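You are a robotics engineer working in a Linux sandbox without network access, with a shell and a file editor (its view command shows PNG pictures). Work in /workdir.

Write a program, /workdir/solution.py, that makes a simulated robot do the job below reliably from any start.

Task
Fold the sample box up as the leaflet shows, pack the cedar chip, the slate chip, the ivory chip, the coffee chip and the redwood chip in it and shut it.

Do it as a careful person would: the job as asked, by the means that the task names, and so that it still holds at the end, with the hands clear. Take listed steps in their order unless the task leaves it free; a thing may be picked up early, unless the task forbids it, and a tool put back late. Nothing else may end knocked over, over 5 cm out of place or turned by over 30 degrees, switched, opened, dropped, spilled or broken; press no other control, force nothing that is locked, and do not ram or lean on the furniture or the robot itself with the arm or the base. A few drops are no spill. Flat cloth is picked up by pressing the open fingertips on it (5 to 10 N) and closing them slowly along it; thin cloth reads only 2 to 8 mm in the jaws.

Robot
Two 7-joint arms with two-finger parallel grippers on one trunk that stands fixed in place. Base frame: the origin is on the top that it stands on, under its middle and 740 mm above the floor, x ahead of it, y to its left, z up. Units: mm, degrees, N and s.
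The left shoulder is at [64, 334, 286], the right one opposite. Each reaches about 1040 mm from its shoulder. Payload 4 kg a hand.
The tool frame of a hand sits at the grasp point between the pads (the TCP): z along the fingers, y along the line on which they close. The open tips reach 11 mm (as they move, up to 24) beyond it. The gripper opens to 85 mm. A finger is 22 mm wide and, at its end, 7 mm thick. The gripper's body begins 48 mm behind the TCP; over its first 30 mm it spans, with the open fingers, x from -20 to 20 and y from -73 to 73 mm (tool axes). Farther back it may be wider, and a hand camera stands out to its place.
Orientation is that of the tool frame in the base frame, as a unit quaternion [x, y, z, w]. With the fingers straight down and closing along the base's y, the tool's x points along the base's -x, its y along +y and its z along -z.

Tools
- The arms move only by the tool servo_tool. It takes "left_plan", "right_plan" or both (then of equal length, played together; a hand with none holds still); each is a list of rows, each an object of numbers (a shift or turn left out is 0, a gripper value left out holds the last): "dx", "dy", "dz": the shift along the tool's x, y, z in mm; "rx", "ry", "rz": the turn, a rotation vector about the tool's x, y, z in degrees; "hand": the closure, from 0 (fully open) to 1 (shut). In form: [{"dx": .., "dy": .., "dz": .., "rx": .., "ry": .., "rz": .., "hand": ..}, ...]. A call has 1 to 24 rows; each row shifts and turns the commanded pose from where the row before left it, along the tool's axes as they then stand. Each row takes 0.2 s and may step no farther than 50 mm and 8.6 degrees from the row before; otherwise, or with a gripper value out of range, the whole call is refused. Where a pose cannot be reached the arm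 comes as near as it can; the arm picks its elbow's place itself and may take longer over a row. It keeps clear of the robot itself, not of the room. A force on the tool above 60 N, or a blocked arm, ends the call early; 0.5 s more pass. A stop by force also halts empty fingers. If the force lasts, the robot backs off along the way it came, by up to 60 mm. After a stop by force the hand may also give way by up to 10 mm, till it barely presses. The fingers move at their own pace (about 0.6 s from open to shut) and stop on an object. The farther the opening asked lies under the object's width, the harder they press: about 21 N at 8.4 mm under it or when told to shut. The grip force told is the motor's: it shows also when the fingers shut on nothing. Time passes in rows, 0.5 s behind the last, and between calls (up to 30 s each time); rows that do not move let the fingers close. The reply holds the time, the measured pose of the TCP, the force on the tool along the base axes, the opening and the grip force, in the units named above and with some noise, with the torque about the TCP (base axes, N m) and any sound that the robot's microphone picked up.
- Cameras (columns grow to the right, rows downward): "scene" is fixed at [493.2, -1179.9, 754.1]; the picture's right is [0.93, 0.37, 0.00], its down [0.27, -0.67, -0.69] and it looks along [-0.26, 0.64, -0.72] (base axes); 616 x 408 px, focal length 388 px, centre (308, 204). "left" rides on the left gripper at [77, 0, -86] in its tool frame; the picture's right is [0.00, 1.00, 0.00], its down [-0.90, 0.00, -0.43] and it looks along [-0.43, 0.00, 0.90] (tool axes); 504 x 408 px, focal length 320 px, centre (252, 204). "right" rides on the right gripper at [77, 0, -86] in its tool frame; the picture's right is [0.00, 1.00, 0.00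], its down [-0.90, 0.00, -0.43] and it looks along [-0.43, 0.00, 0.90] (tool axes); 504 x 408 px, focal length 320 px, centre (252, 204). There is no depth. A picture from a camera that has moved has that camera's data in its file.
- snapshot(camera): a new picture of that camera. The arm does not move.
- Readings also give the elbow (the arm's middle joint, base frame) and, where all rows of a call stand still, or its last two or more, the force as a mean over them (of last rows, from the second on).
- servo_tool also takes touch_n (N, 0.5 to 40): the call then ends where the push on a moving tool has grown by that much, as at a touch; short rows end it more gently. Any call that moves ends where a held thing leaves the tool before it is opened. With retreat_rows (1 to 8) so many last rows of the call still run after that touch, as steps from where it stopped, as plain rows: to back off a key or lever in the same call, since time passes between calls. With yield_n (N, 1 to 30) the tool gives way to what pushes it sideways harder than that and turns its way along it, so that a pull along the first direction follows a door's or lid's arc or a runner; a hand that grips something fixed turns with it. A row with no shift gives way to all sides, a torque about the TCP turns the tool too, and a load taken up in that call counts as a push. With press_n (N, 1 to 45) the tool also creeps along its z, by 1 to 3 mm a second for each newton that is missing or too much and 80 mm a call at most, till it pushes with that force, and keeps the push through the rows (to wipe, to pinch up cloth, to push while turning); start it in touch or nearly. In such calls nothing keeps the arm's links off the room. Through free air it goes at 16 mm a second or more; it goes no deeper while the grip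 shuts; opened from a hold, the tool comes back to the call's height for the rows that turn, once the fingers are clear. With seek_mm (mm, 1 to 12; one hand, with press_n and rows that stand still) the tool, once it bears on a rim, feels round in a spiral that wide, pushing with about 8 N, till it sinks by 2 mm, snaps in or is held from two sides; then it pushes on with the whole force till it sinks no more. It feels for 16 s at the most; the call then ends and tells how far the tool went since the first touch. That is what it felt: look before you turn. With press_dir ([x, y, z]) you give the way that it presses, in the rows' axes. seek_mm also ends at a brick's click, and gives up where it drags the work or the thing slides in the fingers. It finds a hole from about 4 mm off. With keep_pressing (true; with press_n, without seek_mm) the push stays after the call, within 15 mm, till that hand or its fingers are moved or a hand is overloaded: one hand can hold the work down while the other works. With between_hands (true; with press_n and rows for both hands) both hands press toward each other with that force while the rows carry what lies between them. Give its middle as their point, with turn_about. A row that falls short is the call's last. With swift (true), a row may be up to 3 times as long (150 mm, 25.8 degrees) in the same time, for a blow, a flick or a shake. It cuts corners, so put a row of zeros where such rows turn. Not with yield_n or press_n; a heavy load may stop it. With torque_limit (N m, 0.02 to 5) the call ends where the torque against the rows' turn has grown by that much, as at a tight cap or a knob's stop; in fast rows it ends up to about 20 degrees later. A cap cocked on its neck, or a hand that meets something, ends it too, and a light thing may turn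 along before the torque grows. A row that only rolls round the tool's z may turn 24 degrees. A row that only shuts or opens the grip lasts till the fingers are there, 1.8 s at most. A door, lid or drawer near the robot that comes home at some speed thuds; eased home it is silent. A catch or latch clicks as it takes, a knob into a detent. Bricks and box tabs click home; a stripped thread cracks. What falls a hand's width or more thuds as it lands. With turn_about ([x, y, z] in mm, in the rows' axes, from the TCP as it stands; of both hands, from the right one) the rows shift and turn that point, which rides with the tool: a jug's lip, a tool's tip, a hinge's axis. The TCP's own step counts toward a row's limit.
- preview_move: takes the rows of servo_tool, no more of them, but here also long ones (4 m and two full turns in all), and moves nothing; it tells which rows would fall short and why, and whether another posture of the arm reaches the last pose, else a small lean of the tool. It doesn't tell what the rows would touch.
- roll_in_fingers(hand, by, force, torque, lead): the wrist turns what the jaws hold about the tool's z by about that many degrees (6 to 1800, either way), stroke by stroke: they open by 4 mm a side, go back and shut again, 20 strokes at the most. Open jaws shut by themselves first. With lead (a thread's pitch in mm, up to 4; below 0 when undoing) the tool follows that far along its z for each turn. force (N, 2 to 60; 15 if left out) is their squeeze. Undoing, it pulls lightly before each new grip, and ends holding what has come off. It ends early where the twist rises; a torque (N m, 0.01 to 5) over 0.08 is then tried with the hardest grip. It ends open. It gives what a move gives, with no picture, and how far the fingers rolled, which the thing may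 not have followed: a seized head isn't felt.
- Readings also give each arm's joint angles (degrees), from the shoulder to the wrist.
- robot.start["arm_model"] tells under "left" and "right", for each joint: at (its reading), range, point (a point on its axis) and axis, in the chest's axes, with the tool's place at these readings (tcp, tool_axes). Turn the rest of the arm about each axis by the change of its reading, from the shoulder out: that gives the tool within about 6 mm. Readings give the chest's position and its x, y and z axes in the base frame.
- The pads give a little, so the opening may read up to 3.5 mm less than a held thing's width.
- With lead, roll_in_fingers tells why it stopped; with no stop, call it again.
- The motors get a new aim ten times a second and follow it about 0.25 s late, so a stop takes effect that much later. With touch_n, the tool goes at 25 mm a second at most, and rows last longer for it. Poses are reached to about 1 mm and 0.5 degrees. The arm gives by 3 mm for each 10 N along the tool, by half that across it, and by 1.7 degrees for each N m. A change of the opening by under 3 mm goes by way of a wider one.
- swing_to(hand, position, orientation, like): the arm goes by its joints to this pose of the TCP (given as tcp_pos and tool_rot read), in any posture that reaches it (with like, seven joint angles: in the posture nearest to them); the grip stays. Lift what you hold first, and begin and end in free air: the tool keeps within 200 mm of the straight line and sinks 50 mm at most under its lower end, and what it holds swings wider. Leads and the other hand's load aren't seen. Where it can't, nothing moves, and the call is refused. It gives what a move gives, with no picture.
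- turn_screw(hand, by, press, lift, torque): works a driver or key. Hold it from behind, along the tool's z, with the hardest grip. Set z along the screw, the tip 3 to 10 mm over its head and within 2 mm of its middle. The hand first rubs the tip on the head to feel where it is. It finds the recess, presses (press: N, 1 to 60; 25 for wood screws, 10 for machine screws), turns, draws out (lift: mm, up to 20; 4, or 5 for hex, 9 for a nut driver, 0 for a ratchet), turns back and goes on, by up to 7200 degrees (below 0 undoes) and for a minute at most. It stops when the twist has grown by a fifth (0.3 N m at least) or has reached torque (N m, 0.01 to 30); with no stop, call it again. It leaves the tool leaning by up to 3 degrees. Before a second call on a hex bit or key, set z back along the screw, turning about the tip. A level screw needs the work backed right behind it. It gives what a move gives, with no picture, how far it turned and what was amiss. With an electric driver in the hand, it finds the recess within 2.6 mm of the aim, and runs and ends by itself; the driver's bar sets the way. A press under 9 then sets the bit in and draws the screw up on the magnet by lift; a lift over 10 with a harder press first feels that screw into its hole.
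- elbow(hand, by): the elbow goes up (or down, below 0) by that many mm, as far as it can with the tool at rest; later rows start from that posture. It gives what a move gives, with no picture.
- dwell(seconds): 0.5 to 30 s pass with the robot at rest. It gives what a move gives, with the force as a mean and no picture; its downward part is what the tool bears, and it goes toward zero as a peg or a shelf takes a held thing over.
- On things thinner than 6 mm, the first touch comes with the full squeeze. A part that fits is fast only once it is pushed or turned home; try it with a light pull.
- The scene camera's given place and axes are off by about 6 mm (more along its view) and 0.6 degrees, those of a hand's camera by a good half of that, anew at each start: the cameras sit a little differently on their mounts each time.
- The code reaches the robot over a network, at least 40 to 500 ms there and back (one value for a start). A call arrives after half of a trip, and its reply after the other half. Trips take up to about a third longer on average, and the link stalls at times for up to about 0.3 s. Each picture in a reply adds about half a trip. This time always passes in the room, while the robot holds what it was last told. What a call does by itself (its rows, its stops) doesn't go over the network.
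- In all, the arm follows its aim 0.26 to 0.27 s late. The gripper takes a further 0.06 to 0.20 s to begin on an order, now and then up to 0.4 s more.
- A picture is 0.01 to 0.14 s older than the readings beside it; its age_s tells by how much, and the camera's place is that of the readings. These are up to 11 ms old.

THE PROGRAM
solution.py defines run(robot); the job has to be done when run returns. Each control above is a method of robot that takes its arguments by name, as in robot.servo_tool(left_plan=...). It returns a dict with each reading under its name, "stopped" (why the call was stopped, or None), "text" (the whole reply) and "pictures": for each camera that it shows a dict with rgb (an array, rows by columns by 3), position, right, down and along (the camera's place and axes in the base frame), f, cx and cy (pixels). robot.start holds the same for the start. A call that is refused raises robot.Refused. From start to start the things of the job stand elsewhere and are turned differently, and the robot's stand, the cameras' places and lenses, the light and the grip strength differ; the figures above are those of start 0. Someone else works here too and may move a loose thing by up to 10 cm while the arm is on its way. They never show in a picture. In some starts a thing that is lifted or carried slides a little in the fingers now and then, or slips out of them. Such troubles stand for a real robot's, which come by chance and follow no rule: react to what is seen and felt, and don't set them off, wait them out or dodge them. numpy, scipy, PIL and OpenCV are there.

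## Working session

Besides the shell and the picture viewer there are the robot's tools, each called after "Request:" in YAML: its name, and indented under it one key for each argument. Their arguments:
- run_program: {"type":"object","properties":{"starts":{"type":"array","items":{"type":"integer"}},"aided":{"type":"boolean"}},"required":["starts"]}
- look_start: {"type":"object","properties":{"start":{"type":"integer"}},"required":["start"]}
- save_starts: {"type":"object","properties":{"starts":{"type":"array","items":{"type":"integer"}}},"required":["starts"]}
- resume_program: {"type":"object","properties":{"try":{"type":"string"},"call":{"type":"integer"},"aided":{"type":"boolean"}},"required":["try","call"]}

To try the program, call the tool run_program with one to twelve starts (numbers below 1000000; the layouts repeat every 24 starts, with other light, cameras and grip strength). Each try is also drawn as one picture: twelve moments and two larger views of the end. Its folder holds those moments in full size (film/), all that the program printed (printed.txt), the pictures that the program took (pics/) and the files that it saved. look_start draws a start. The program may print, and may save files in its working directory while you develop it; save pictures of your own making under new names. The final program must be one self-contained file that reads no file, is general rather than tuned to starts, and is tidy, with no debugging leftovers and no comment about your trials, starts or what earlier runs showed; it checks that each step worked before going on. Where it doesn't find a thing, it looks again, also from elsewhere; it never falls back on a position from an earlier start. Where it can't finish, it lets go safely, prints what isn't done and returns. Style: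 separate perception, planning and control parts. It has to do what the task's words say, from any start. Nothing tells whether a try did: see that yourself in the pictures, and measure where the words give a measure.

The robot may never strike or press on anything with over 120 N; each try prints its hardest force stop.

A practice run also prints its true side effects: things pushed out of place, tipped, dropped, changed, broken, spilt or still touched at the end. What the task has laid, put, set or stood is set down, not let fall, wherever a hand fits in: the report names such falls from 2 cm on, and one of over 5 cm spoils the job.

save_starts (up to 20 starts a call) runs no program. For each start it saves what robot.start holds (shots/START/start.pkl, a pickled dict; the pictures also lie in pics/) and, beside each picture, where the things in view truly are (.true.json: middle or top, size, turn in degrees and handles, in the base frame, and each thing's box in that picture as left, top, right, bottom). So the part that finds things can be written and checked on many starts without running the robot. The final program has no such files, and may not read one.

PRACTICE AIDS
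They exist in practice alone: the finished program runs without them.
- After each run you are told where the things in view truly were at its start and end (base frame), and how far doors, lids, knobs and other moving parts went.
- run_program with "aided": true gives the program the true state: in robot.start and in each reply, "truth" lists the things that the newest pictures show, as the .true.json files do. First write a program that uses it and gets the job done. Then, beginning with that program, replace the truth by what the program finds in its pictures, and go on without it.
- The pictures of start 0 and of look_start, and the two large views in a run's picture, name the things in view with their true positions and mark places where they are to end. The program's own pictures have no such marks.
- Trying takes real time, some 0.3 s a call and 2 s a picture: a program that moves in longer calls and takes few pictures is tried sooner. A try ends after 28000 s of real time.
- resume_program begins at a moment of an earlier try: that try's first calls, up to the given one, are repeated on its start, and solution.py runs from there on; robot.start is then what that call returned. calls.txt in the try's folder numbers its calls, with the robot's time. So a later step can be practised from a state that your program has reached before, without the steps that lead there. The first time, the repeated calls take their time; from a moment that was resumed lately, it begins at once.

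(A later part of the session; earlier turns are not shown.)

```bash
cd /workdir && cat src/d_ctl.py src/x_dev.py dev/g2.py
```

```text
# ======================================================================================
# Control
# ======================================================================================

def closure(width):
    return float(np.clip(1 - width / OPEN, 0, 1))


class Hands:
    """Turns poses into servo rows and keeps the latest readings."""

    def __init__(self, robot):
        self.robot = robot
        self.reading = robot.start
        self.arms = {hand: Arm(robot.start, hand) for hand in HANDS}
        self.aim = {hand: self.pose(hand) for hand in HANDS}

    def note(self, reply):
        if "left_tcp_pos" in reply:
            self.reading = reply
        return reply

    def pose(self, hand):
        return (np.array(self.reading[hand + "_tcp_pos"], float),
                Rotation.from_quat(self.reading[hand + "_tool_rot"]).as_matrix())

    def force(self, hand):
        return np.array(self.reading[hand + "_force"], float)

    def width(self, hand):
        return float(np.clip(self.reading[hand + "_width"], 0, OPEN))

    def picture(self, camera):
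        return self.note(self.robot.snapshot(camera=camera))["pictures"][camera]

    def rows(self, hand, poses, step, width):
        """Rows through the poses; a pose may carry the opening as a third item."""
        p, rot = self.aim[hand]
        rows = []
        for q, goal, *opening in poses:
            spin = Rotation.from_matrix(rot.T @ goal).as_rotvec(degrees=True)
            n = int(max(1, np.ceil(np.linalg.norm(q - p) / step), np.ceil(np.linalg.norm(spin) / 8.4)))
            shift, bit = (q - p) / n, Rotation.from_rotvec(spin / n, degrees=True).as_matrix()
            for _ in range(n):
                row = dict(zip(("dx", "dy", "dz", "rx", "ry", "rz"), map(float, [*rot.T @ shift, *spin / n])))
                p, rot = p + shift, rot @ bit
                rows.append((row, (p, rot)))
            if opening:
                rows[-1][0]["hand"] = closure(opening[0])
        if width is not None:
            rows[0][0]["hand"] = closure(width)
        return rows

    def rows_till_astray(self, hand, rows):
        """How many rows the arm can run before its elbow strays from where the planner counts on it."""
        arm, joints = self.arms[hand], np.array(self.reading[hand + "_joint angles"])
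        for count, (_, pose) in enumerate(rows):
            joints, elbow = arm.follow(joints, pose)
            if np.linalg.norm(elbow - arm.posture(*pose)[0]) > 80 or joints[5] < 9 or abs(joints[6]) > 173:
                return count
        return len(rows)

    def move(self, hand, poses, step=45.0, width=None, **options):
        """Runs the hand through the poses; True if a touch ended the move early."""
        rows = self.rows(hand, poses, step, width)
        while rows:
            count = 24 if options else self.rows_till_astray(hand, rows[:24])
            if count < min(3, len(rows)):
                e0=np.array(self.reading[hand + "_elbow"])
                self.note(self.robot.elbow(hand=hand, by=300))
                count = max(self.rows_till_astray(hand, rows[:24]), 2)
                print('elbow',[round(np.linalg.norm(e-self.arms[hand].posture(*self.pose(hand))[0])) for e in (e0,self.reading[hand + "_elbow"])],count,self.reading[hand + "_joint angles"][5])
            batch, rows = [row for row, _ in rows[:count]], rows[count:]
            reply = self.note(self.robot.servo_tool(**{hand + "_plan": batch}, **options))
            short = "out of reach" in reply["text"] or "short by" in reply["text"]
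            if reply["stopped"] or short:
                self.resync(hand)
                if "left the tool" in (reply["stopped"] or ""):
                    self.aim[hand] = self.pose(hand)
                    return self.move(hand, poses[-1:], step, width, **options)
                if short or "touch_n" not in options:
                    raise Trouble(f"the {hand} hand was stopped: {reply['stopped'] or reply['text'][-400:]}")
                return True
        if options:
            self.resync(hand)
        else:
            self.aim[hand] = poses[-1][:2]
        return False

    def straighten(self, hand):
        """In free air, brings an arm whose wrist has flipped back to the planned posture."""
        if self.reading[hand + "_joint angles"][5] < 0:
            p, rot = lifted(self.aim[hand], max(300 - self.aim[hand][0][2], 0))
            self.note(self.robot.swing_to(hand=hand, position=p.tolist(), like=self.arms[hand].joints((p, rot)).tolist(),
                                          orientation=Rotation.from_matrix(rot).as_quat().tolist()))
            self.aim[hand] = self.pose(hand)

    def resync(self, hand):
        """Takes the pose that the arm is told to hold from its measured pose and its give under load."""
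        p, rot = self.pose(hand)
        self.aim[hand] = p - rot @ (rot.T @ self.force(hand) * [0.15, 0.15, 0.35]), rot

    def settle(self, hand, pose):
        """Ends a move in free air exactly on the pose."""
        self.move(hand, [pose] * 2)
        self.aim[hand] = self.pose(hand)
        self.move(hand, [pose] * 2)

    def wait(self, hand, rows=3, width=None):
        self.move(hand, [self.aim[hand]] * rows, width=width)

    def press(self, hand, way, force, poses=None, rows=8, **options):
        """Pushes along `way` with a set force, at rest or through the poses."""
        rot = self.aim[hand][1]
        self.move(hand, poses or [self.aim[hand]] * rows, press_n=float(force),
                  press_dir=[float(v) for v in rot.T @ unit(way)], **options)


np.set_printoptions(suppress=True, precision=1, linewidth=200)
class Dev:
    def __init__(s, robot):
        s.robot=robot; s.H=Hands(robot); s.P=Planner(robot.start); s.T={}; s.sounds=[]
        note=s.H.note
        def n2(rep):
            for t in rep.get('truth',[]) or []: s.T[t['name']]=t
            s.sounds+=[l for l in rep.get('text','').split('\n') if 'sound' in l or 'click' in l]
            if rep.get('stopped'): print('STOP',rep['stopped'],rep['left_width'],rep['right_width'],rep['right_tcp_pos'])
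            return note(rep)
        s.H.note=n2; n2(robot.start)
    def look(s,*cams):
        for c in cams or ('scene',): s.H.picture(c)
        t=s.T['sample box']
        s.box=Box(t['centre'],t['yaw'],getattr(s,'known',{})|{k[11:]:v['now'] for k,v in s.T.items() if 'now' in v})
        if 'leaflet' in s.T or hasattr(s,'leaf'):
            c,y=(s.T['leaflet']['centre'],s.T['leaflet']['yaw']) if 'leaflet' in s.T else s.leaf
            ax=turn(UP,y); ax=ax if (ax[:,1]@(np.array(c)-s.box.origin))>0 else turn(UP,y+180)
            s.P.blocks=[(np.array(c)-ax[:,1]*21,ax@turn([1,0,0],-30),np.array([215,5,152.]))]
        return s.box
    def say(s,tag,h=None):
        b=s.box; t=s.T['sample box']
        out=[tag,'box',np.array(t['centre']),t['yaw'],t['tilt'],{''.join(w[0] for w in k.split()) if ' ' in k else k:round(v) for k,v in b.angles.items() if abs(v)>0.6 and k not in getattr(s,'quiet',())}]
        if h:
            p,R=s.H.pose(h); w=s.H.width(h)
            out+=['|',h[0],'tip',b.local(p+R[:,2]*tip_reach(w)),'w',w,'F',s.H.force(h)@b.axes]
        print(*out)
    def body(s,h): return s.P.body(h,s.H.pose(h),s.H.width(h))
    def travel(s,h,goal,width=None):
        w=max(s.H.width(h),width or 0); s.H.straighten(h)
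        path=s.P.route(h,s.H.aim[h],goal,w,s.box.plates(),s.body(other(h)))
        s.H.move(h,path,width=width)
    def best(s,h,cands,width,without=(),avoid=True):
        """cands: (cost,poses,info)"""
        out=[]
        for cost,poses,info in cands:
            m=s.P.margins(h,*stack(poses),width,s.box.plates(without),s.body(other(h)) if avoid else None,True).min()
            out.append((cost-min(m,15)+(1000 if m<0 else 0),m,poses,info))
        out.sort(key=lambda t:t[0]); print(' best',h,round(out[0][1],1),out[0][3])
        if out[0][1]<-15: raise Trouble('none')
        return out[0][2],out[0][3]
    def hold(s,h,X,Y,force=25,w=60,z=CARD):
        spot=s.box.point([X,Y,z]); az=bearing(spot-s.P.arms[h].shoulder); c=[]
        for d in (-30,-15,0,15,30):
            for pitch in range(0,61,5):
              for flip in (1,-1):
                f=heading(az+d); R=tool_frame(f*sind(pitch)-UP*cosd(pitch),flip*np.cross(UP,f))
                p=spot+UP*11*sind(pitch)-R[:,2]*tip_reach(w)
                c.append((pitch*0.5+abs(d)*0.1+(5 if R[2,0]<0 else 0),[(p+UP*70,R),(p,R)],(d,pitch,flip)))
        (a,b),_=s.best(h,c,w,avoid=False)
        s.travel(h,a,w); s.H.move(h,[lifted(b,4)]); s.H.press(h,-UP,force,keep_pressing=True)
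    def release(s,h,up=70):
        s.H.resync(h); a=s.H.aim[h]; s.H.move(h,[lifted(a,12)],step=6); s.H.move(h,[lifted(a,up)]*2); s.H.aim[h]=s.H.pose(h)
def run(robot):
    D=setup(robot); D.known={k:v for k,v in D.known.items() if 'lid' not in k}; D.look('scene','right')
    for n in ('left lid wing','right lid wing'): D.look(); crimp(D,'right',n)
    carry(D,'right','right side',Box((190,-590),268)); D.look(); crimp(D,'right','lid flap')
    carry(D,'right','right side',Box((122,-535),266)); D.look(); flatten(D,'lid flap')
    carry(D,'right','left side',Box((300,-490),200))
    D.look()
    for n,s in zip(('cedar','redwood','slate','coffee','ivory'),SLOTS): pack(D,n+' chip',s)
    D.look(); D.say('end')
```

```bash
cd /workdir && cat dev/g0.py
```

```text
def family(name):
    return [name]+[k for c in NET if NET[c][0]==name for k in family(c)]
def hold_cands(D,h,spots,w=0):
    P=D.P; S=np.array(spots,float); G=np.array(list(itertools.product(range(len(S)),(-45,-30,-15,0,15,30,45),range(-20,66,5),(1,-1))))
    k,d,pitch,flip=G.T; spot=D.box.point(np.column_stack([S[:,1:],np.full(len(S),CARD)]))[k]
    az=bearing(spot-P.arms[h].shoulder)+d; f=np.column_stack([cosd(az),sind(az),0*az])
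    z=f*sind(pitch)[:,None]-UP*cosd(pitch)[:,None]; y=np.cross(UP,f)*flip[:,None]; R=np.stack([np.cross(y,z),y,z],-1)
    p=spot+np.outer(11*abs(sind(pitch)),UP)-z*tip_reach(w)
    cost=S[k,0]+abs(pitch)*0.4+abs(d)*0.1+5*(R[:,2,0]<0)
    ok=np.flatnonzero((P.arms[h].slack(p,R)>=0)&(P.arms[h].slack(p+UP*70,R)>=0))
    if not len(ok): return []
    m=P.margins(h,p[ok],R[ok],w,D.box.plates(),None,True)
    if getattr(D,'swept',None): m=np.minimum(m,2*(plate_gap(*P.arms[h].spheres(p[ok],R[ok],w),D.swept)-10))
    return sorted([(cost[i]-min(mm,15),(p[i],R[i]),(*S[k[i],1:].tolist(),*G[i,1:].tolist())) for i,mm in zip(ok,m) if mm>=0],key=lambda t:t[0])
def pair(D,works,spots,without,width=0,quiet=False):
    """works: (cost,hand,poses,info); spots: f(info)->list"""
    P=D.P; pl=D.box.plates(without); W=[]; top=-1e9
    for h in HANDS:
        mine=[w for w in works if w[1]==h]; n=len(mine[0][2])
        p,R=stack([q for w in mine for q in w[2]]); ok=np.flatnonzero(P.arms[h].slack(p,R).reshape(-1,n).min(1)>=0)
        if not len(ok): continue
        idx=(ok[:,None]*n+np.arange(n)).ravel(); m=P.margins(h,p[idx],R[idx],width,pl,None,True).reshape(-1,n).min(1)
        W+=[(mine[i][0]-min(mm,15),*mine[i][1:]) for i,mm in zip(ok,m) if mm>=0]
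    W.sort(key=lambda t:t[0]); cache={}; best=None
    for cw,h,poses,info in W[:30]:
        sp=tuple(spots(info)); g=other(h)
        if (g,sp) not in cache:
            c=hold_cands(D,g,sp); c=c[::max(1,len(c)//250)]
            cache[g,sp]=c,(P.arms[g].spheres(*stack([x[1] for x in c]),0) if c else None)
        c,sph=cache[g,sp]
        if not c or (best and cw+c[0][0]>best[0]): continue
        cc,r=P.arms[h].spheres(*stack(poses),width)
        ok=np.flatnonzero(sphere_gap(*sph,(cc.reshape(-1,3),np.tile(r,len(cc))))>=16)
        if len(ok) and (not best or cw+c[ok[0]][0]<best[0]): best=(cw+c[ok[0]][0],h,poses,info,*c[ok[0]][1:])
    if not best: raise Trouble(f'no pair {len(W)}')
    if quiet: return best
    print(' pair',round(best[0],1),best[1],[x for x in best[3] if not callable(x)],best[5])
    return best[1:5]
def park(D,h,goal_other,w=0):
    """get hand h out of the way of the other hand's goal"""
    H=D.H; g=other(h); body=D.P.body(g,goal_other,w)
    if D.P.margins(h,*stack([H.aim[h]]),H.width(h),(),body).min()>40: return
    arm=D.P.arms[h]; sgn=np.sign(arm.shoulder[1])
    for az in (50,30,70,10):
        p,R=arm.decode(np.array([[sgn*az,430,300,0,0,0.]]))
        if D.P.margins(h,p,R,H.width(h),D.box.plates(),body).min()>10: return D.travel(h,(p[0],R[0]))
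def take_hold(D,g,hp,force):
    H=D.H; park(D,other(g),lifted(hp,70))
    D.travel(g,lifted(hp,70),0); H.move(g,[lifted(hp,4)]); H.press(g,-UP,force,keep_pressing=True)
def stylus(box,name,along,pitch,flip,sideface=False):
    at,e,n=box.crease(name); a=np.cross(n,e); a=a*np.sign(a@(box.axes[:,1]+box.axes[:,0]))
    R=turn(e,pitch)@tool_frame(-n,flip*(a if sideface else e)); at=at+a*along; u,v=(11,7) if sideface else (7,11)
    return lambda x,z,w=0:(at+e*(x+u+w/2)+n*(z-1.5+v*abs(sind(pitch)))-R[:,2]*tip_reach(w),R,w)
def moment(D,h,name):
    at,e,n=D.box.crease(name); p,R=D.H.pose(h); t=p+R[:,2]*tip_reach(0)-at; F=D.H.force(h)
    return round(((F@e)*(t@n)-(F@n)*(t@e-7))/1000,2)

def reporter(D,h,name):
    H=D.H; g=other(h); g0=H.pose(g)[0]
    def rep(tag):
        D.look(h); D.say(tag,h); t=H.reading['text']
        print('      M',moment(D,h,name),'holder',H.force(g)@D.box.axes,(H.pose(g)[0]-g0)@D.box.axes,D.sounds); D.sounds=[]
    return rep
def bite(D,h,pose,e,L,push):
    H=D.H; z=-2
    for k in range(3):
        H.move(h,[pose(L+5,z)],step=4); fz=H.force(h)[2]
        if fz>4: z+=(fz-6)/2.6; break
        z-=4
    table=fz>4
    if not table: raise Trouble('no table')
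    deep=push*0.4
    for k in range(6):
        H.move(h,[pose(L-deep,z)],step=4)
        F=H.force(h); miss=push-F@e+0.4*max(F[2],0)*table
        print('  [%.0f %.1f %.1f %.1f]'%(deep,z,F@e,F[2]),end='')
        if miss<1: break
        deep+=min(miss*1.2,6)
        if table: z+=np.clip((F[2]-6)/2.6,-2,2)
    return deep,z
def first_stroke(D,h,name,pose,L,push,top,rep):
    H=D.H; at,e,n=D.box.crease(name)
    D.travel(h,pose(L+5,70)[:2],0); H.settle(h,pose(L+5,5))
    deep,z=bite(D,h,pose,e,L,push); rep('in %d'%deep)
    z=min(z+max(H.force(h)[2],0)/2.6,0)
    H.move(h,[pose(L*cosd(t)-deep-min(t/8,2),L*sind(t)+z) for t in np.linspace(0,top,4)],step=3); rep('top')
    H.move(h,[pose(L+10,L*sind(top)*0.7),pose(L+10,5)],step=10); rep('back')
def drag(D,h,shift,spot=(0,20)):
    H=D.H; b=D.box; c=[]; p0=b.point([*spot,CARD])
    for roll in range(0,360,30):
        R=tool_frame(-UP,heading(b.yaw+roll))
        c.append((0,[(p0+np.array([*shift,0])*t-R[:,2]*tip_reach(0),R) for t in (0,1)],roll))
    park(D,other(h),lifted(c[0][1][0],50))
    poses,_=D.best(h,c,0,without=NET)
    D.travel(h,lifted(poses[0],70),0); H.move(h,[lifted(poses[0],4)]); H.press(h,-UP,10,rows=6)
    dz=H.aim[h][0][2]-poses[0][0][2]
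    H.move(h,[lifted(p,dz) for p in poses],step=8); D.release(h); D.look(h); D.say('dragged',h)
def carry(D,h,name,goal):
    H=D.H; b=D.box; s=np.sign(NET[name][2][0]); dy=wrap(goal.yaw-b.yaw); c=[]
    for Y in (-50,0,50):
      for pitch in (0,-10,10,-20,20):
        for flip in (1,-1):
            def pose(t,X=SIDE_X,z=22,w=0):
                m=Box(b.origin*(1-t)+goal.origin*t,b.yaw+dy*t); R=turn(m.axes[:,0],pitch)@tool_frame(-UP,flip*m.axes[:,0])
                return m.point([s*X,Y,z])-R[:,2]*tip_reach(0),R,w
            X=SIDE_X+35*cosd(b.angles[name])
            c.append((abs(pitch)*0.3+abs(Y)*0.05,[pose(0,X,100,40),pose(0,X,22,40),pose(0,X-3,22,20),pose(0),pose(0),pose(0)]+[pose(t) for t in np.linspace(0,1,6)[1:]]+[pose(1),pose(1,X,22,40),pose(1,X,22,40),pose(1,X,100,40)],(Y,pitch)))
    park(D,other(h),c[0][1][0][:2],40)
    poses,_=D.best(h,c,30,without=NET)
    D.travel(h,poses[0][:2],40); H.move(h,poses[1:6],step=15); print('gripped',H.width(h)); H.move(h,poses[6:11],step=15); print('moved',H.width(h)); H.move(h,poses[11:],step=15); D.look(h); D.say('carried',h)
def side(D,name,L=48,push=16,end=150):
    H=D.H; s=np.sign(NET[name][2][0]); W=[]
    for h in HANDS:
      for along in (-40,-20,0,20,40,60):
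        for pitch in range(-15,16,5):
          for flip in (1,-1):
            pose=stylus(D.box,name,along,pitch,flip,True)
            W.append((abs(pitch)*0.7+abs(along)*0.1,h,[pose(L+5,70),pose(L+5,0),pose(L-25,0),pose(0,L-10),pose(-L+5,14)],(along,pitch,flip)))
    h,poses,info,hp=pair(D,W,lambda i:[(abs(X)*0.2,-s*X,i[0]) for X in (0,20,40)],family(name)); g=other(h)
    take_hold(D,g,hp,24); D.look(g); D.say('hold',g); rep=reporter(D,h,name)
    first_stroke(D,h,name,stylus(D.box,name,*info,True),L,push,45,rep)
    t0=D.box.angles[name]
    if t0>8:
        pose=stylus(D.box,name,*info,True); low=max(L*sind(t0)-13,1); drop=L*sind(t0)-low
        H.move(h,[pose(L*cosd(t0)+12,low),pose(L*cosd(t0)-4,low)],step=5); rep('bite')
        H.move(h,[pose(L*cosd(t)-4,L*sind(t)-drop) for t in np.linspace(t0,75,6)[1:]],step=5); rep(75)
        r=38
        H.move(h,[pose(r*cosd(t)+1.5*sind(t)-3,1.5+r*sind(t)-1.5*cosd(t)) for t in (90,105,120,135,end,end+8)],step=8); dwell(D,10); rep('end')
        H.move(h,[pose(-15,40),pose(10,55),pose(10,100)],step=15)
    else: H.move(h,[stylus(D.box,name,*info,True)(L+15,100)])
    H.aim[h]=H.pose(h); rep('free'); D.release(g)
def ear_path(box,name,R,end):
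    parent,at,out,flat=NET[name]; s=np.sign(at[0]); c,e,n=box.crease(name); L=np.ptp(flat[:,1])
    c=box.point([s*(SIDE_X+20),at[1],1.5],parent); c[2]=16; n=unit(n*[1,1,0]); e=unit(e*[1,1,0])
    def pose(t,z=0):
        u=e*cosd(t)+n*sind(t); v=n*cosd(t)-e*sind(t); r=np.interp(t,[40,90],[L-2,L-14])
        return c+u*r-v*14+UP*(z+np.interp(t,[0,50],[0,8]))-R[:,2]*tip_reach(0),R
    t0=box.angles[name]-18
    return [pose(t0,70),pose(t0)]+[pose(t) for t in np.linspace(t0,end,9)[1:]]+[pose(end-25),pose(end-40,70)]
def ear(D,name,end=144):
    H=D.H; s=np.sign(NET[name][1][0]); W=[]
    for h in HANDS:
      az=bearing(D.box.crease(name)[0]-D.P.arms[h].shoulder)
      for roll in range(0,360,45):
        for pitch in (0,-10,10,-20,20):
            f=heading(az); R=turn(np.cross(f,UP),pitch)@tool_frame(-UP,heading(D.box.yaw+roll))
            W.append((abs(pitch)+(3 if roll%90 else 0),h,ear_path(D.box,name,R,end),(roll,pitch,lambda R=R:R)))
    h,poses,info,hp=pair(D,W,lambda i:[(0.02*abs(Y),X,Y) for X in (-70,0,70) for Y in (-40,0,40)],family(NET[name][0])); g=other(h)
    take_hold(D,g,hp,18); D.look(g); rep=reporter(D,h,name)
    path=ear_path(D.box,name,info[2](),end)
    D.travel(h,path[0],0); H.move(h,path[1:5],step=15); rep('mid'); H.move(h,path[5:-2],step=15); dwell(D,8); rep('end'); H.move(h,path[-2:]); rep('free'); D.release(g)
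def roll_path(pose):
    over=[pose(-3.5+38*cosd(t)+1.5*sind(t),49.5+38*sind(t)-1.5*cosd(t)) for t in (90,110,130,150,165,176)]
    spread=[pose(-43,53,w) for w in (8,16,24,32,40,48)]
    down=[pose(-43,45,48),pose(-43,37,43),pose(-43,28,39),pose(-41,20,36),pose(-38,14,33)]
    shut=[pose(-5-w,12,w) for w in (27,21,15,9)]+[pose(-10.5,12,0)]*4
    return over,spread,down,shut
def front_plan(D,L=100,quiet=False):
    name='front wall'; W=[]
    for h in HANDS:
      for along in (-90,-60,-25,0,25,60,90):
        for pitch in range(-20,21,10):
          for p0 in range(-30,31,10):
           for flip in (1,-1):
            if abs(p0-pitch)>20: continue
            pose=stylus(D.box,name,along,pitch,flip); far=stylus(D.box,name,along,p0,flip)
            W.append((abs(pitch)*0.7+abs(p0)*0.3+abs(along)*0.1,h,[far(L+5,70),far(L+5,0),pose(0,90),pose(-43,53,48),pose(-38,14,33)],(along,pitch,flip,p0)))
    return pair(D,W,lambda i:[(abs(Y)*0.05,X,Y) for X in (-85,-60,-30,0,30,60,85) for Y in (0,45)],family(name)+['right front ear','left front ear'],24,quiet)
def front_start(D,L=100):
    H=D.H; name='front wall'; W=[]
    for along in (-25,0,25):
      for pt in range(-20,21,5):
        for fl in (1,-1):
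            pz=stylus(D.box,name,along,pt,fl,True)
            W+=[(abs(pt)*0.7,hh,[pz(L+5,70),pz(L+5,0),pz(60,65)],(along,pt,fl)) for hh in HANDS]
    h,poses,info,hp=pair(D,W,lambda i:[(abs(X)*0.4,i[0]+X,Y) for X in (-60,-40,-20,0,20,40,60) for Y in (0,45)],family(name)); g=other(h)
    take_hold(D,g,hp,24); D.look(g); rep=reporter(D,h,name)
    pose=stylus(D.box,name,*info,True); at,e,n=D.box.crease(name)
    D.travel(h,pose(L+5,70)[:2],0); H.settle(h,pose(L+5,5))
    deep,z=bite(D,h,pose,e,L,9); rep('in %d'%deep); z=min(z+max(H.force(h)[2],0)/2.6,0)
    for t in (14,24,33,42):
        deep+=np.clip((8-H.force(h)@e)*0.7,0,4)+1
        H.move(h,[pose(L*cosd(t)-deep,L*sind(t)+z)],step=4); rep(t)
    H.move(h,[pose(L+10,50),pose(L+10,90)],step=15); rep('free'); D.release(g)
def front(D,L=97):
    H=D.H; name='front wall'
    h,poses,info,hp=front_plan(D); g=other(h); along,pitch,flip,p0=info
    take_hold(D,g,hp,24); D.look(g); D.say('hold',g); rep=reporter(D,h,name)
    at,e,n=D.box.crease(name); tip=D.box.point([0,-186.5-2.8*(46<abs(along)+11 and abs(along)<89),0],'inner wall')-at
    x0,z0=tip@e,tip@n+1.5; t0=np.degrees(np.arctan2(z0,x0)); L=np.hypot(x0,z0); print('edge',x0,z0)
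    if z0<5: raise Trouble('front')
    pose=stylus(D.box,name,along,pitch,flip); low=max(z0-14,1); drop=z0-low
    def far(t): return stylus(D.box,name,along,np.interp(t,[t0,80],[p0,pitch]),flip)
    D.travel(h,far(0)(L+15,70)[:2])
    H.move(h,[far(0)(x0+12,low),far(0)(x0+1,low)],step=10); rep('bite')
    for ts in ((t0+8,t0+16,t0+24),(45,55,65),(75,85,95)):
        H.move(h,[far(t)((L-2)*cosd(t)+1,(L-2)*sind(t)-drop) for t in ts],step=8); rep(ts[-1])
    over,spread,down,shut=roll_path(pose)
    for tag,part in zip(('over1','over','spread','down','shut'),(over[1:3],over[3:],spread,down,shut)):
        H.move(h,part,step=10); rep(tag)
    H.move(h,[pose(-10.5-15,12,30)]*3+[pose(-25.5,100,30)]); rep('free'); D.release(g)
def tilt(D,h,name,goal,end,angle,z=10):
    """grip side `name`, carry to goal, rock the box about its front (end=-1) or back (+1) crease"""
    H=D.H; b=D.box; s=np.sign(NET[name][2][0]); dy=wrap(goal.yaw-b.yaw); c=[]; Y=end*55
    for pitch in range(-30,31,10):
        for flip in (1,-1):
            def pose(t,X=SIDE_X,z=z,w=0,a=0,pitch=pitch,flip=flip):
                m=Box(b.origin*(1-t)+goal.origin*t,b.yaw+dy*t); R=turn(m.axes[:,0],pitch)@tool_frame(-UP,flip*m.axes[:,0])
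                p=m.point([s*X,Y,z+11*abs(sind(pitch))])-R[:,2]*tip_reach(0); Q=turn(m.axes[:,0],-end*a); pv=m.point([0,end*END_Y,0])
                return pv+Q@(p-pv),Q@R,w
            X=SIDE_X+30*cosd(b.angles[name])
            c.append((abs(pitch-end*angle/2)*0.3,[pose(0,X,100,40),pose(0,X,z,40),pose(0,X-3,z,20),pose(0),pose(0),pose(0)]+[pose(t) for t in np.linspace(0,1,6)[1:]]+[pose(1,a=angle*k/4) for k in (1,2,3,4)]+[pose(1),pose(1,X,z,40),pose(1,X,z,40),pose(1,X,100,40)],(Y,pitch)))
    park(D,other(h),c[0][1][0][:2],40)
    poses,_=D.best(h,c,30,without=NET)
    D.travel(h,poses[0][:2],40); H.move(h,poses[1:11],step=15); D.look(h); D.say('carried',h)
    H.move(h,poses[11:15],step=8); dwell(D,6); D.look(h,'scene'); D.say('tilt',h); print('   moment',np.array(H.reading[h+'_moment'])@D.box.axes*100)
    H.move(h,poses[13:10:-1]+[poses[15]],step=8)
    H.move(h,poses[16:],step=15); D.look(h); D.say('free',h)
def front_plan(D,L=100,quiet=False):
    name='front wall'; W=[]; t0=max(D.box.angles[name],25)
    for h in HANDS:
      for along in (-75,-50,-25,0,25,50,75):
        for pitch in range(-20,21,10):
          for p0 in range(-30,31,15):
           for flip in (1,-1):
            pose=stylus(D.box,name,along,pitch,flip); far=stylus(D.box,name,along,p0,flip)
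            if flip==1 and p0==0 and h=='x': continue
            W.append((abs(pitch)*0.7+abs(p0)*0.3+abs(along)*0.1,h,[far(L+5,120),far(L,25),pose(0,80),pose(-43,53,48),pose(-38,14,33)],(along,pitch,flip,p0)))
    D.swept=[pl for a in (30,60,90,135) for pl in D.box.folded({'front wall':90,'wall top':min(a,90),'inner wall':max(a-90,0)}).plates(set(NET)-{'inner wall'})]
    return pair(D,W,lambda i:[(abs(X-i[0])*0.4+abs(Y)*0.02,X,Y) for X in (-75,-50,-25,0,25,50,75) for Y in (0,35,70)],family(name)+['right front ear','left front ear'],24,quiet)
def front(D,L=99):
    H=D.H; name='front wall'
    h,poses,info,hp=front_plan(D); g=other(h); along,pitch,flip,p0=info
    take_hold(D,g,hp,24); D.look(g); D.say('hold',g); rep=reporter(D,h,name)
    t0=D.box.angles[name]
    pose=stylus(D.box,name,along,pitch,flip)
    def far(t): return stylus(D.box,name,along,np.interp(t,[t0,80],[p0,pitch]),flip)
< truncated lines 238-281 >
...h+[(p,R,25)]*3+[(p-R[:,2]*70,R,25)]
def crimp_best(D,h,name,quiet=False):
    b=D.box; out=[]
    for skew in (-30,-15,0,15,30):
        for flip in (1,-1):
            path=crimp_path(b,name,skew,flip)
            m=D.P.margins(h,*stack(path),12,(),None,True).min()
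            out.append((abs(skew)*0.6-min(m,15)+(1000 if m<0 else 0),m,skew,flip,path))
    return min(out,key=lambda t:t[0])
def crimp(D,h,name):
    H=D.H; _,m,skew,flip,path=crimp_best(D,h,name); print(' crimp',name,m,skew,flip)
    if m<-5: raise Trouble('crimp')
    def rep(tag): D.look('scene',h); D.say(tag,h)
    park(D,other(h),path[0][:2],45); D.travel(h,path[0][:2],45); H.move(h,path[1:2],step=15); rep('at')
    H.move(h,path[2:9],step=10); rep('grip'); H.move(h,path[9:11],step=15); rep('flat'); H.move(h,path[11:13],step=15); dwell(D,10); rep('end')
    H.move(h,path[13:],step=15); rep('free')
SLOTS=[(0,33,0),(-53,-18,0),(53,-18,0),(-53,-18,1),(53,-18,1)]
def pack(D,h,name,slot):
    H=D.H; t=D.T[name]; c=np.array(t['centre'],float); yaw=t['yaw']+(0 if t['size'][0]<t['size'][1] else 90)
    def pose(p,yaw,z,w): return np.array([p[0],p[1],z+tip_reach(45)]),tool_frame(-UP,heading(yaw)),w
    (a,b),_=D.best(h,[(0,[pose(c,yaw+f,90,70),pose(c,yaw+f,5,70)],f) for f in (0,180)],70)
    D.travel(h,a[:2],70); H.move(h,[b],step=25); H.wait(h,4,width=30); H.move(h,[lifted(a,20)])
    q=D.box.point([*slot[:2],0]); z=3+19*slot[2]+5.5
    (a,b),_=D.best(h,[(0,[pose(q,D.box.yaw+f,110,30),pose(q,D.box.yaw+f,z,30)],f) for f in (0,180)],52,without=NET)
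    D.travel(h,a[:2]); H.move(h,[lifted(b,15)],step=25); H.move(h,[b[:2]],step=8); H.wait(h,3,width=53); H.move(h,[a[:2]]); D.look(h); print('  at',D.box.local(D.T[name]['centre']),wrap(D.T[name]['yaw']-D.box.yaw,180))
def shut_path(b,along,pitch,flip,lean=0):
    R=turn(b.axes[:,1],pitch)@tool_frame(-UP,flip*b.axes[:,1])
    def pose(Y,z): return b.point([along,Y+7,z+11*abs(sind(pitch))])-R[:,2]*tip_reach(0),R
    t0=b.angles['back wall']; L=212
    def up(t,back=0): return pose(END_Y+L*cosd(t)+5+back,L*sind(t)-np.interp(t,[t0,90],[35,25]))
    def on(t,r): return pose(END_Y+r*cosd(t)+1.5*sind(t),49.5+r*sind(t)-1.5*cosd(t))
    return [lifted(up(t0,12),80),up(t0,12)]+[up(t) for t in np.linspace(t0,90,5)]+[on(t,np.interp(t,[90,180],[135,120])) for t in (105,120,135,145,155,160,163,166,169,172,175,178,180,182)]
def shut_plan(D,quiet=False):
    b=D.box; W=[(abs(pitch)*0.5+abs(along)*0.1,h,shut_path(b,along,pitch,flip)[:10],(along,pitch,flip)) for h in HANDS for along in (-40,0,40) for pitch in range(-30,31,10) for flip in (1,-1)]
    D.swept=b.folded({'back wall':90,'lid':45}).plates(set(NET)-set(family('lid')))
    return pair(D,W,lambda i:[(0,0,Y) for Y in (-50,-35)],family('back wall'),0,quiet)
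def pack(D,name,slot):
    H=D.H; t=D.T[name]; c=np.array(t['centre'],float); yaw=t['yaw']; out=[]
    def pose(p,yaw,z,w,pitch):
        R=turn(heading(yaw),pitch)@tool_frame(-UP,heading(yaw)); return np.array([p[0],p[1],z+11*abs(sind(pitch))])-R[:,2]*tip_reach(45),R,w
    q=D.box.point([*slot[:2],0]); z=3+19*slot[2]+5.5
    for h in HANDS:
      for pitch in range(-40,41,5):
        for f in (0,180):
          a=[pose(c,yaw+f,90,70,pitch),pose(c,yaw+f,5,70,pitch)]; m=D.P.margins(h,*stack(a),70,D.box.plates(),None,True).min()
          for f2 in (0,180):
            b=[pose(q,D.box.yaw+f2,110,30,pitch),pose(q,D.box.yaw+f2,z,30,pitch)]; m2=D.P.margins(h,*stack(b),52,(),None,True).min()
            out.append((abs(pitch)*.3-min(m,m2,10)*2,min(m,m2),h,pitch,a,b))
    _,m,h,pitch,(a,b),(a2,b2)=min(out,key=lambda t:t[0]); print(name,m,h,pitch)
    if m<-3: return
    park(D,other(h),a[:2],70); D.travel(h,a[:2],70); H.move(h,[b],step=25); H.wait(h,4,width=30); H.move(h,[lifted(a,20)])
    a,b=a2,b2; park(D,other(h),a[:2],70)
    D.travel(h,a[:2]); H.move(h,[lifted(b,15)],step=25); H.move(h,[b[:2]],step=8); H.wait(h,3,width=53); H.move(h,[a[:2]]); D.look(h); print('  at',D.box.local(D.T[name]['centre']),wrap(D.T[name]['yaw']-D.box.yaw,180))
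def shut_path(b,along,pitch,flip,lean=0,r1=120):
    R=turn(b.axes[:,0],-lean)@turn(b.axes[:,1],pitch)@tool_frame(-UP,flip*b.axes[:,1])
    def pose(Y,z): return b.point([along,Y+7,z+11*abs(sind(pitch))])-R[:,2]*tip_reach(0),R
    t0=b.angles['back wall']; L=212
    def up(t,back=0): return pose(END_Y+L*cosd(t)+5+back,L*sind(t)-np.interp(t,[t0,90],[35,25]))
    def on(t,r): return pose(END_Y+r*cosd(t)+1.5*sind(t),49.5+r*sind(t)-1.5*cosd(t))
    return [lifted(up(t0,12),80),up(t0,12)]+[up(t) for t in np.linspace(t0,90,5)]+[on(t,np.interp(t,[90,180],[135,r1])) for t in (105,120,135,145,155,160,163,166,169,172,175,178,180,182)]
def shut(D,h):
    H=D.H; b=D.box
    path,_=D.best(h,[(abs(pitch)*.5+abs(lean)*.2,shut_path(b,0,pitch,flip,lean),(pitch,flip,lean)) for pitch in (-10,0,10) for flip in (1,-1) for lean in (0,5,10,15)],0,without=NET)
    park(D,other(h),path[-1]); D.travel(h,path[0],0); H.move(h,path[1:3],step=15)
    for k,p in enumerate(path[3:]):
        H.move(h,[p],step=10)
        if k>5: D.look("scene",h); D.say(k,h)
        if H.force(h)[2]>12: break
    dwell(D,10); D.look('scene',h); D.say('held',h)
    H.move(h,[lifted(H.aim[h],15)],step=5); H.move(h,[lifted(H.aim[h],150)]); D.look('scene',h); D.say('free',h); dwell(D,10); D.look('scene',h); D.say('later',h); print(D.sounds)
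def crimp_path(b,name,skew,flip,m0=45,end=135,depth=23,last=160):
    L=40 if 'wing' in name else 38; lam=b.angles['back wall']; c5=b.angles['lid']; f0=b.angles[name]
    def pose(phi,m=0,w=0,k=1,back=0,r=None,skew=skew):
        s=b.folded({'back wall':lam*k+2*(1-k),'lid':c5*k}); c,e,n=s.crease(name)
        if 'wing' in name: c=c+s.placement('lid')[0][:,1]*8
        u=e*cosd(phi)+n*sind(phi); v=n*cosd(phi)-e*sind(phi)
        zt=-(e*cosd(phi+m)+n*sind(phi+m)); y=n*cosd(phi+m)-e*sind(phi+m)
        R=turn(y,skew)@tool_frame(zt,flip*y)
        if r is None: tip=c+u*(L-depth/cosd(m)+9*abs(sind(skew)))+v*1.5-y*max(w,3)/2
        else: tip=c+u*(r+9*abs(sind(skew)))-v*1.5+y*max(w,3)/2
        return tip-R[:,2]*(tip_reach(max(w,3))+back),R,w
    M=max(m0-f0,0) if 'wing' in name else max(35-f0,0)
    path=[pose(f0,M,45,back=70),pose(f0,M,45,back=2)]+[pose(f0+M-m,m,depth*sind(m)/cosd(m)+3 if m else 0) for m in np.linspace(M,0,5)]+[pose(f0+M)]*2
    path+=[pose(p,k=k) for p,k in ((max(70,f0),0.5),(90,0),(115,0),(end,0))]
    r=L-depth
    path+=[pose(p,ps-p,w,0,r=rr,skew=skew*sk) for p,ps,w,rr,sk in ((140,128,9,r,1),(143,120,14,r,.8),(146,110,21,r,.5),(150,100,26,r+2,.2),(last,90,32,r+7,0))]
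    return path+[pose(p,90-p,40,k,r=r+7,skew=0,back=bk) for p,k,bk in ((130,0,0),(100,0,0),(90,0.6,0),(85,1,0),(85,1,70))]
def crimp(D,h,name):
    H=D.H; _,m,skew,flip,path=crimp_best(D,h,name); print(' crimp',name,m,skew,flip)
    if m<-5: raise Trouble('crimp')
    def rep(tag): D.look('scene',h); D.say(tag,h)
    park(D,other(h),path[0][:2],45); D.travel(h,path[0][:2],45); H.move(h,path[1:2],step=15)
    H.move(h,path[2:9],step=10); rep('grip'); H.move(h,path[9:13],step=15); rep('lean')
    for k in range(13,18): H.move(h,[path[k]],step=8); rep(k)
    dwell(D,10); rep('end')
    H.move(h,path[18:],step=10); rep('free')
def setup(robot):
    D=Dev(robot); D.leaf=([-96,-612,133],87); D.quiet=['front wall','wall top','inner wall','left front ear','right front ear','left side','right side','left back ear','right back ear']
    D.known=dict.fromkeys(D.quiet,89.)|{'back wall':24,'left lid wing':80,'right lid wing':80,'lid flap':83}; D.look('scene','right','left'); return D
def iron_path(b,name,skew,flip,tau=16,stand=45,wend=24):
    lam=b.angles['back wall']; c5=b.angles['lid']
    def pose(w,k=0,up=0,tau=tau):
        s=b.folded({'back wall':lam*k,'lid':c5*k}); c,e,n=s.crease(name)
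        if 'wing' in name: c=c+s.placement('lid')[0][:,1]*8
        zt=-(n*cosd(tau)-e*sind(tau)); y=-e*cosd(tau)-n*sind(tau)
        R=turn(e,skew)@tool_frame(zt,flip*y); y=R[:,1]*flip
        tip=c-e*stand+n*(1.5+7*sind(tau)+11*abs(sind(skew))+up)-y*w/2
        return tip-R[:,2]*tip_reach(w),R,w
    return [pose(72,1,80),pose(72,1,3),pose(72,0.5),pose(72,0.1)]+[pose(w) for w in np.linspace(72,wend,9)]+[pose(w) for w in (35,48,60,72)]+[pose(72,0.5),pose(72,1,3),pose(72,1,80)]
def iron(D,h,name,**kw):
    H=D.H
    path,_=D.best(h,[(abs(sk),iron_path(D.box,name,sk,fl,**kw),(sk,fl)) for sk in (-15,0,15) for fl in (1,-1)],60,without=NET)
    def rep(tag): D.look('scene',h); D.say(tag,h)
    D.travel(h,path[0][:2],72); H.move(h,path[1:5],step=15); H.press(h,-UP,18,rows=6); rep('pressed')
    dz=H.aim[h][0][2]-path[4][0][2]; print('dz',dz); low=[(p+UP*dz,R,w) for p,R,w in path]
    for k in (5,7,9,11): H.move(h,low[k:k+2],step=8); rep(k)
    dwell(D,10); rep('end')
    H.move(h,low[13:17]+path[17:],step=12); rep('free')
def rocked(b,k=1):
    r=Box(b.origin,b.yaw,b.angles); Q=turn(b.axes[:,0],-k*b.angles['back wall']); pv=b.point([0,END_Y,1.5])
    r._placed[None]=(Q@b.axes,pv+Q@(b.origin-pv)); return r
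def flatten_path(b,name,along,pitch,flip,end=163):
    at,e,n=b.crease(name)
    if 'wing' in name: along+=8
    pose=stylus(b,name,along,pitch,flip,True); r=30
    return [pose(25,110),pose(20,32)]+[pose(r*cosd(t)+1.5*sind(t)-1,1.5+r*sind(t)-1.5*cosd(t)) for t in (90,105,120,135,150,end)]+[pose(-15,30),pose(10,40),pose(20,110)]
def flatten_plan(D,name,quiet=False):
    real=D.box; D.box=b=rocked(real); s=np.sign(NET[name][2][0])
    W=[(abs(pitch)*0.7,h,[flatten_path(b,name,al,pitch,flip)[k] for k in (0,1,7)],(al,pitch,flip)) for h in HANDS for al in ((0,) if s else (-50,0,50)) for pitch in range(-20,21,10) for flip in (1,-1)]
    P=D.P; pt=b.point; b.point=lambda p,panel=None: pt(p,panel or 'lid') if np.ndim(p)==2 else pt(p,panel)
    try: return pair(D,W,lambda i:[(0,X,Y) for X in (-50,-25,0,25,50) for Y in (160,190,225)],[name],0,quiet)
    finally: D.box=real
def flatten(D,name):
    H=D.H; h,poses,info,hp=flatten_plan(D,name); g=other(h); b=D.box; pv=b.point([0,END_Y,1.5]); lam=b.angles['back wall']
    tip=hp[0]+hp[1][:,2]*tip_reach(0); arc=[(hp[0]-tip+pv+turn(b.axes[:,0],lam*k)@(tip-pv),hp[1]) for k in (1,.66,.33,.05)]
    park(D,h,lifted(arc[0],60)); D.travel(g,lifted(arc[0],60),0); H.move(g,arc,step=15); H.press(g,-UP,18,keep_pressing=True)
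    def rep(tag): D.look('scene',h); D.say(tag,h)
    D.box=rocked(b); path=flatten_path(D.box,name,*info); D.travel(h,path[0][:2],0); H.move(h,path[1:6],step=10); rep('mid'); H.move(h,path[6:8],step=6); dwell(D,10); rep('end')
    H.move(h,path[8:],step=15); H.resync(g); H.move(g,arc[::-1]+[lifted(arc[0],60)],step=12); H.aim[g]=H.pose(g); rep('free')
def crimp_path(b,name,skew,flip,m0=45,end=100,depth=23):
    L=40 if 'wing' in name else 38; lam=b.angles['back wall']; c5=b.angles['lid']; f0=b.angles[name]
    def pose(phi,m=0,w=0,k=1,back=0):
        s=b.folded({'back wall':lam*k+2*(1-k),'lid':c5*k}); c,e,n=s.crease(name)
        if 'wing' in name: c=c+s.placement('lid')[0][:,1]*8
        u=e*cosd(phi)+n*sind(phi); v=n*cosd(phi)-e*sind(phi)
        zt=-(e*cosd(phi+m)+n*sind(phi+m)); y=n*cosd(phi+m)-e*sind(phi+m)
        R=turn(y,skew)@tool_frame(zt,flip*y); tip=c+u*(L-depth/cosd(m)+9*abs(sind(skew)))+v*1.5-y*max(w,3)/2
        return tip-R[:,2]*(tip_reach(max(w,3))+back),R,w
    M=max(m0-f0,0) if 'wing' in name else 35
    path=[pose(f0,M,45,back=70),pose(f0,M,45,back=2)]+[pose(f0+M-m,m,depth*sind(m)/cosd(m)+3 if m else 0) for m in np.linspace(M,0,5)]+[pose(f0+M)]*2
    path+=[pose(p,k=k) for p,k in ((70,0.5),(90,0),(95,0),(end+10,0))]+[pose(90,k=0),pose(70,k=0.3),pose(65)]
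    p,R,_=path[-1]
    return path+[(p,R,35)]*3+[(p-R[:,2]*70,R,35)]
def crimp(D,h,name):
    H=D.H; _,m,skew,flip,path=crimp_best(D,h,name); print(' crimp',name,m,skew,flip)
    if m<-12: raise Trouble('crimp')
    def rep(tag): D.look('scene',h); D.say(tag,h)
    park(D,other(h),path[0][:2],45); D.travel(h,path[0][:2],45); H.move(h,path[1:2],step=15)
    H.move(h,path[2:9],step=10); H.move(h,path[9:13],step=15); dwell(D,5); rep('end')
    H.move(h,path[13:],step=15); rep('free')
def pinch_path(b,s,lean,pitch,flip,along=125,d=17,pull=15):
    name='right lid wing' if s>0 else 'left lid wing'; X,Y=b.axes[:,0],b.axes[:,1]
    R=turn(X,pitch)@turn(Y,s*lean)@tool_frame(-UP,flip*Y); c4,c5=b.angles['back wall'],b.angles['lid']
    def pose(c4,c5,phi,out=0,up=0,fwd=0):
        p=b.folded({'back wall':c4,'lid':c5,name:phi}).point([s*(WING_X+d),LID_Y+along,0],name)
        tip=p+X*s*(out+11*cosd(lean))-UP*(11*sind(lean)-up)-Y*fwd
        return tip-R[:,2]*tip_reach(0),R
    f0=b.angles[name]
    path=[pose(c4,c5,f0,30,90),pose(c4,c5,f0,30),pose(c4,c5,f0),pose(c4,c5,102)]
    path+=[pose(c4+(90-c4)*k,c5+(12-c5)*k,102,fwd=pull*k/2) for k in (.2,.4,.6,.8,1)]+[pose(90,t,102,fwd=pull*np.interp(t,[12,40],[.5,1])) for t in (25,38,50,62,73)]
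    return path+[pose(90,73,102,25,fwd=pull),pose(90,73,102,30,90,fwd=pull)]
def pinch_plan(D):
    b=D.box; best=None
    for s in (1,-1):
        ch={}
        for h,ss in zip(HANDS,(s,-s)):
            c=[(abs(lean-20)*.3+abs(pitch)*.3,pinch_path(b,ss,lean,pitch,flip),(ss,lean,pitch,flip)) for lean in (15,25,35) for pitch in (-20,-10,0,10,20) for flip in (1,-1)]
            c=[(k-min(m,15)+1000*(m<0),p,i) for k,p,i in c for m in [D.P.margins(h,*stack(p),0,(),None,True).min()]]
            ch[h]=min(c,key=lambda t:t[0])
        k=sum(v[0] for v in ch.values())
        if not best or k<best[0]: best=(k,ch)
    print('pinch',round(best[0]),[v[2] for v in best[1].values()]); return {h:v[1] for h,v in best[1].items()}
def both(D,paths,step=10):
    H=D.H; rows={h:[] for h in HANDS}
    for k in range(len(paths['left'])):
        n=max(len(H.rows(h,[paths[h][k]],step,None)) for h in HANDS)
        for h in HANDS:
            a,b=H.aim[h],paths[h][k]; rows[h]+=[r for r,_ in H.rows(h,[(a[0]+(b[0]-a[0])*t,b[1]) for t in np.arange(1,n+1)/n],50,None)]; H.aim[h]=b
    for k in range(0,len(rows['left']),24): H.note(D.robot.servo_tool(left_plan=rows['left'][k:k+24],right_plan=rows['right'][k:k+24]))
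def pinch(D):
    H=D.H; P=pinch_plan(D)
    park(D,'left',P['right'][0]); D.travel('right',P['right'][0],0); D.travel('left',P['left'][0],0)
    for h in HANDS: H.settle(h,P[h][1])
    for ks in ((2,3),(4,5),(6,7,8),(9,),(10,),(11,),(12,),(13,),(14,),(15,)):
        both(D,{h:[P[h][k] for k in ks] for h in HANDS}); D.look('scene','right'); D.say(ks[-1],'right')
def tuck(D,h):
    H=D.H; b=D.box
    path,_=D.best(h,[(abs(pt),[(b.point([0,-40,z])-R[:,2]*tip_reach(0),R) for z in (150,90,52)],(pt,roll)) for pt in (0,10,20) for roll in range(0,360,90) for R in [turn(np.cross(heading(bearing(b.origin-D.P.arms[h].foot)),UP),-pt)@tool_frame(-UP,heading(b.yaw+roll))]],0,without=NET)
    park(D,other(h),path[0]); D.travel(h,path[0],0); H.move(h,path[1:2]); H.move(h,path[2:],step=8,touch_n=10); dwell(D,10); D.look('scene',h); D.say('held',h)
    H.move(h,[lifted(H.aim[h],15)],step=5); H.move(h,[lifted(H.aim[h],150)]); D.look('scene',h); D.say('free',h); dwell(D,20); D.look('scene',h); D.say('later',h)
```

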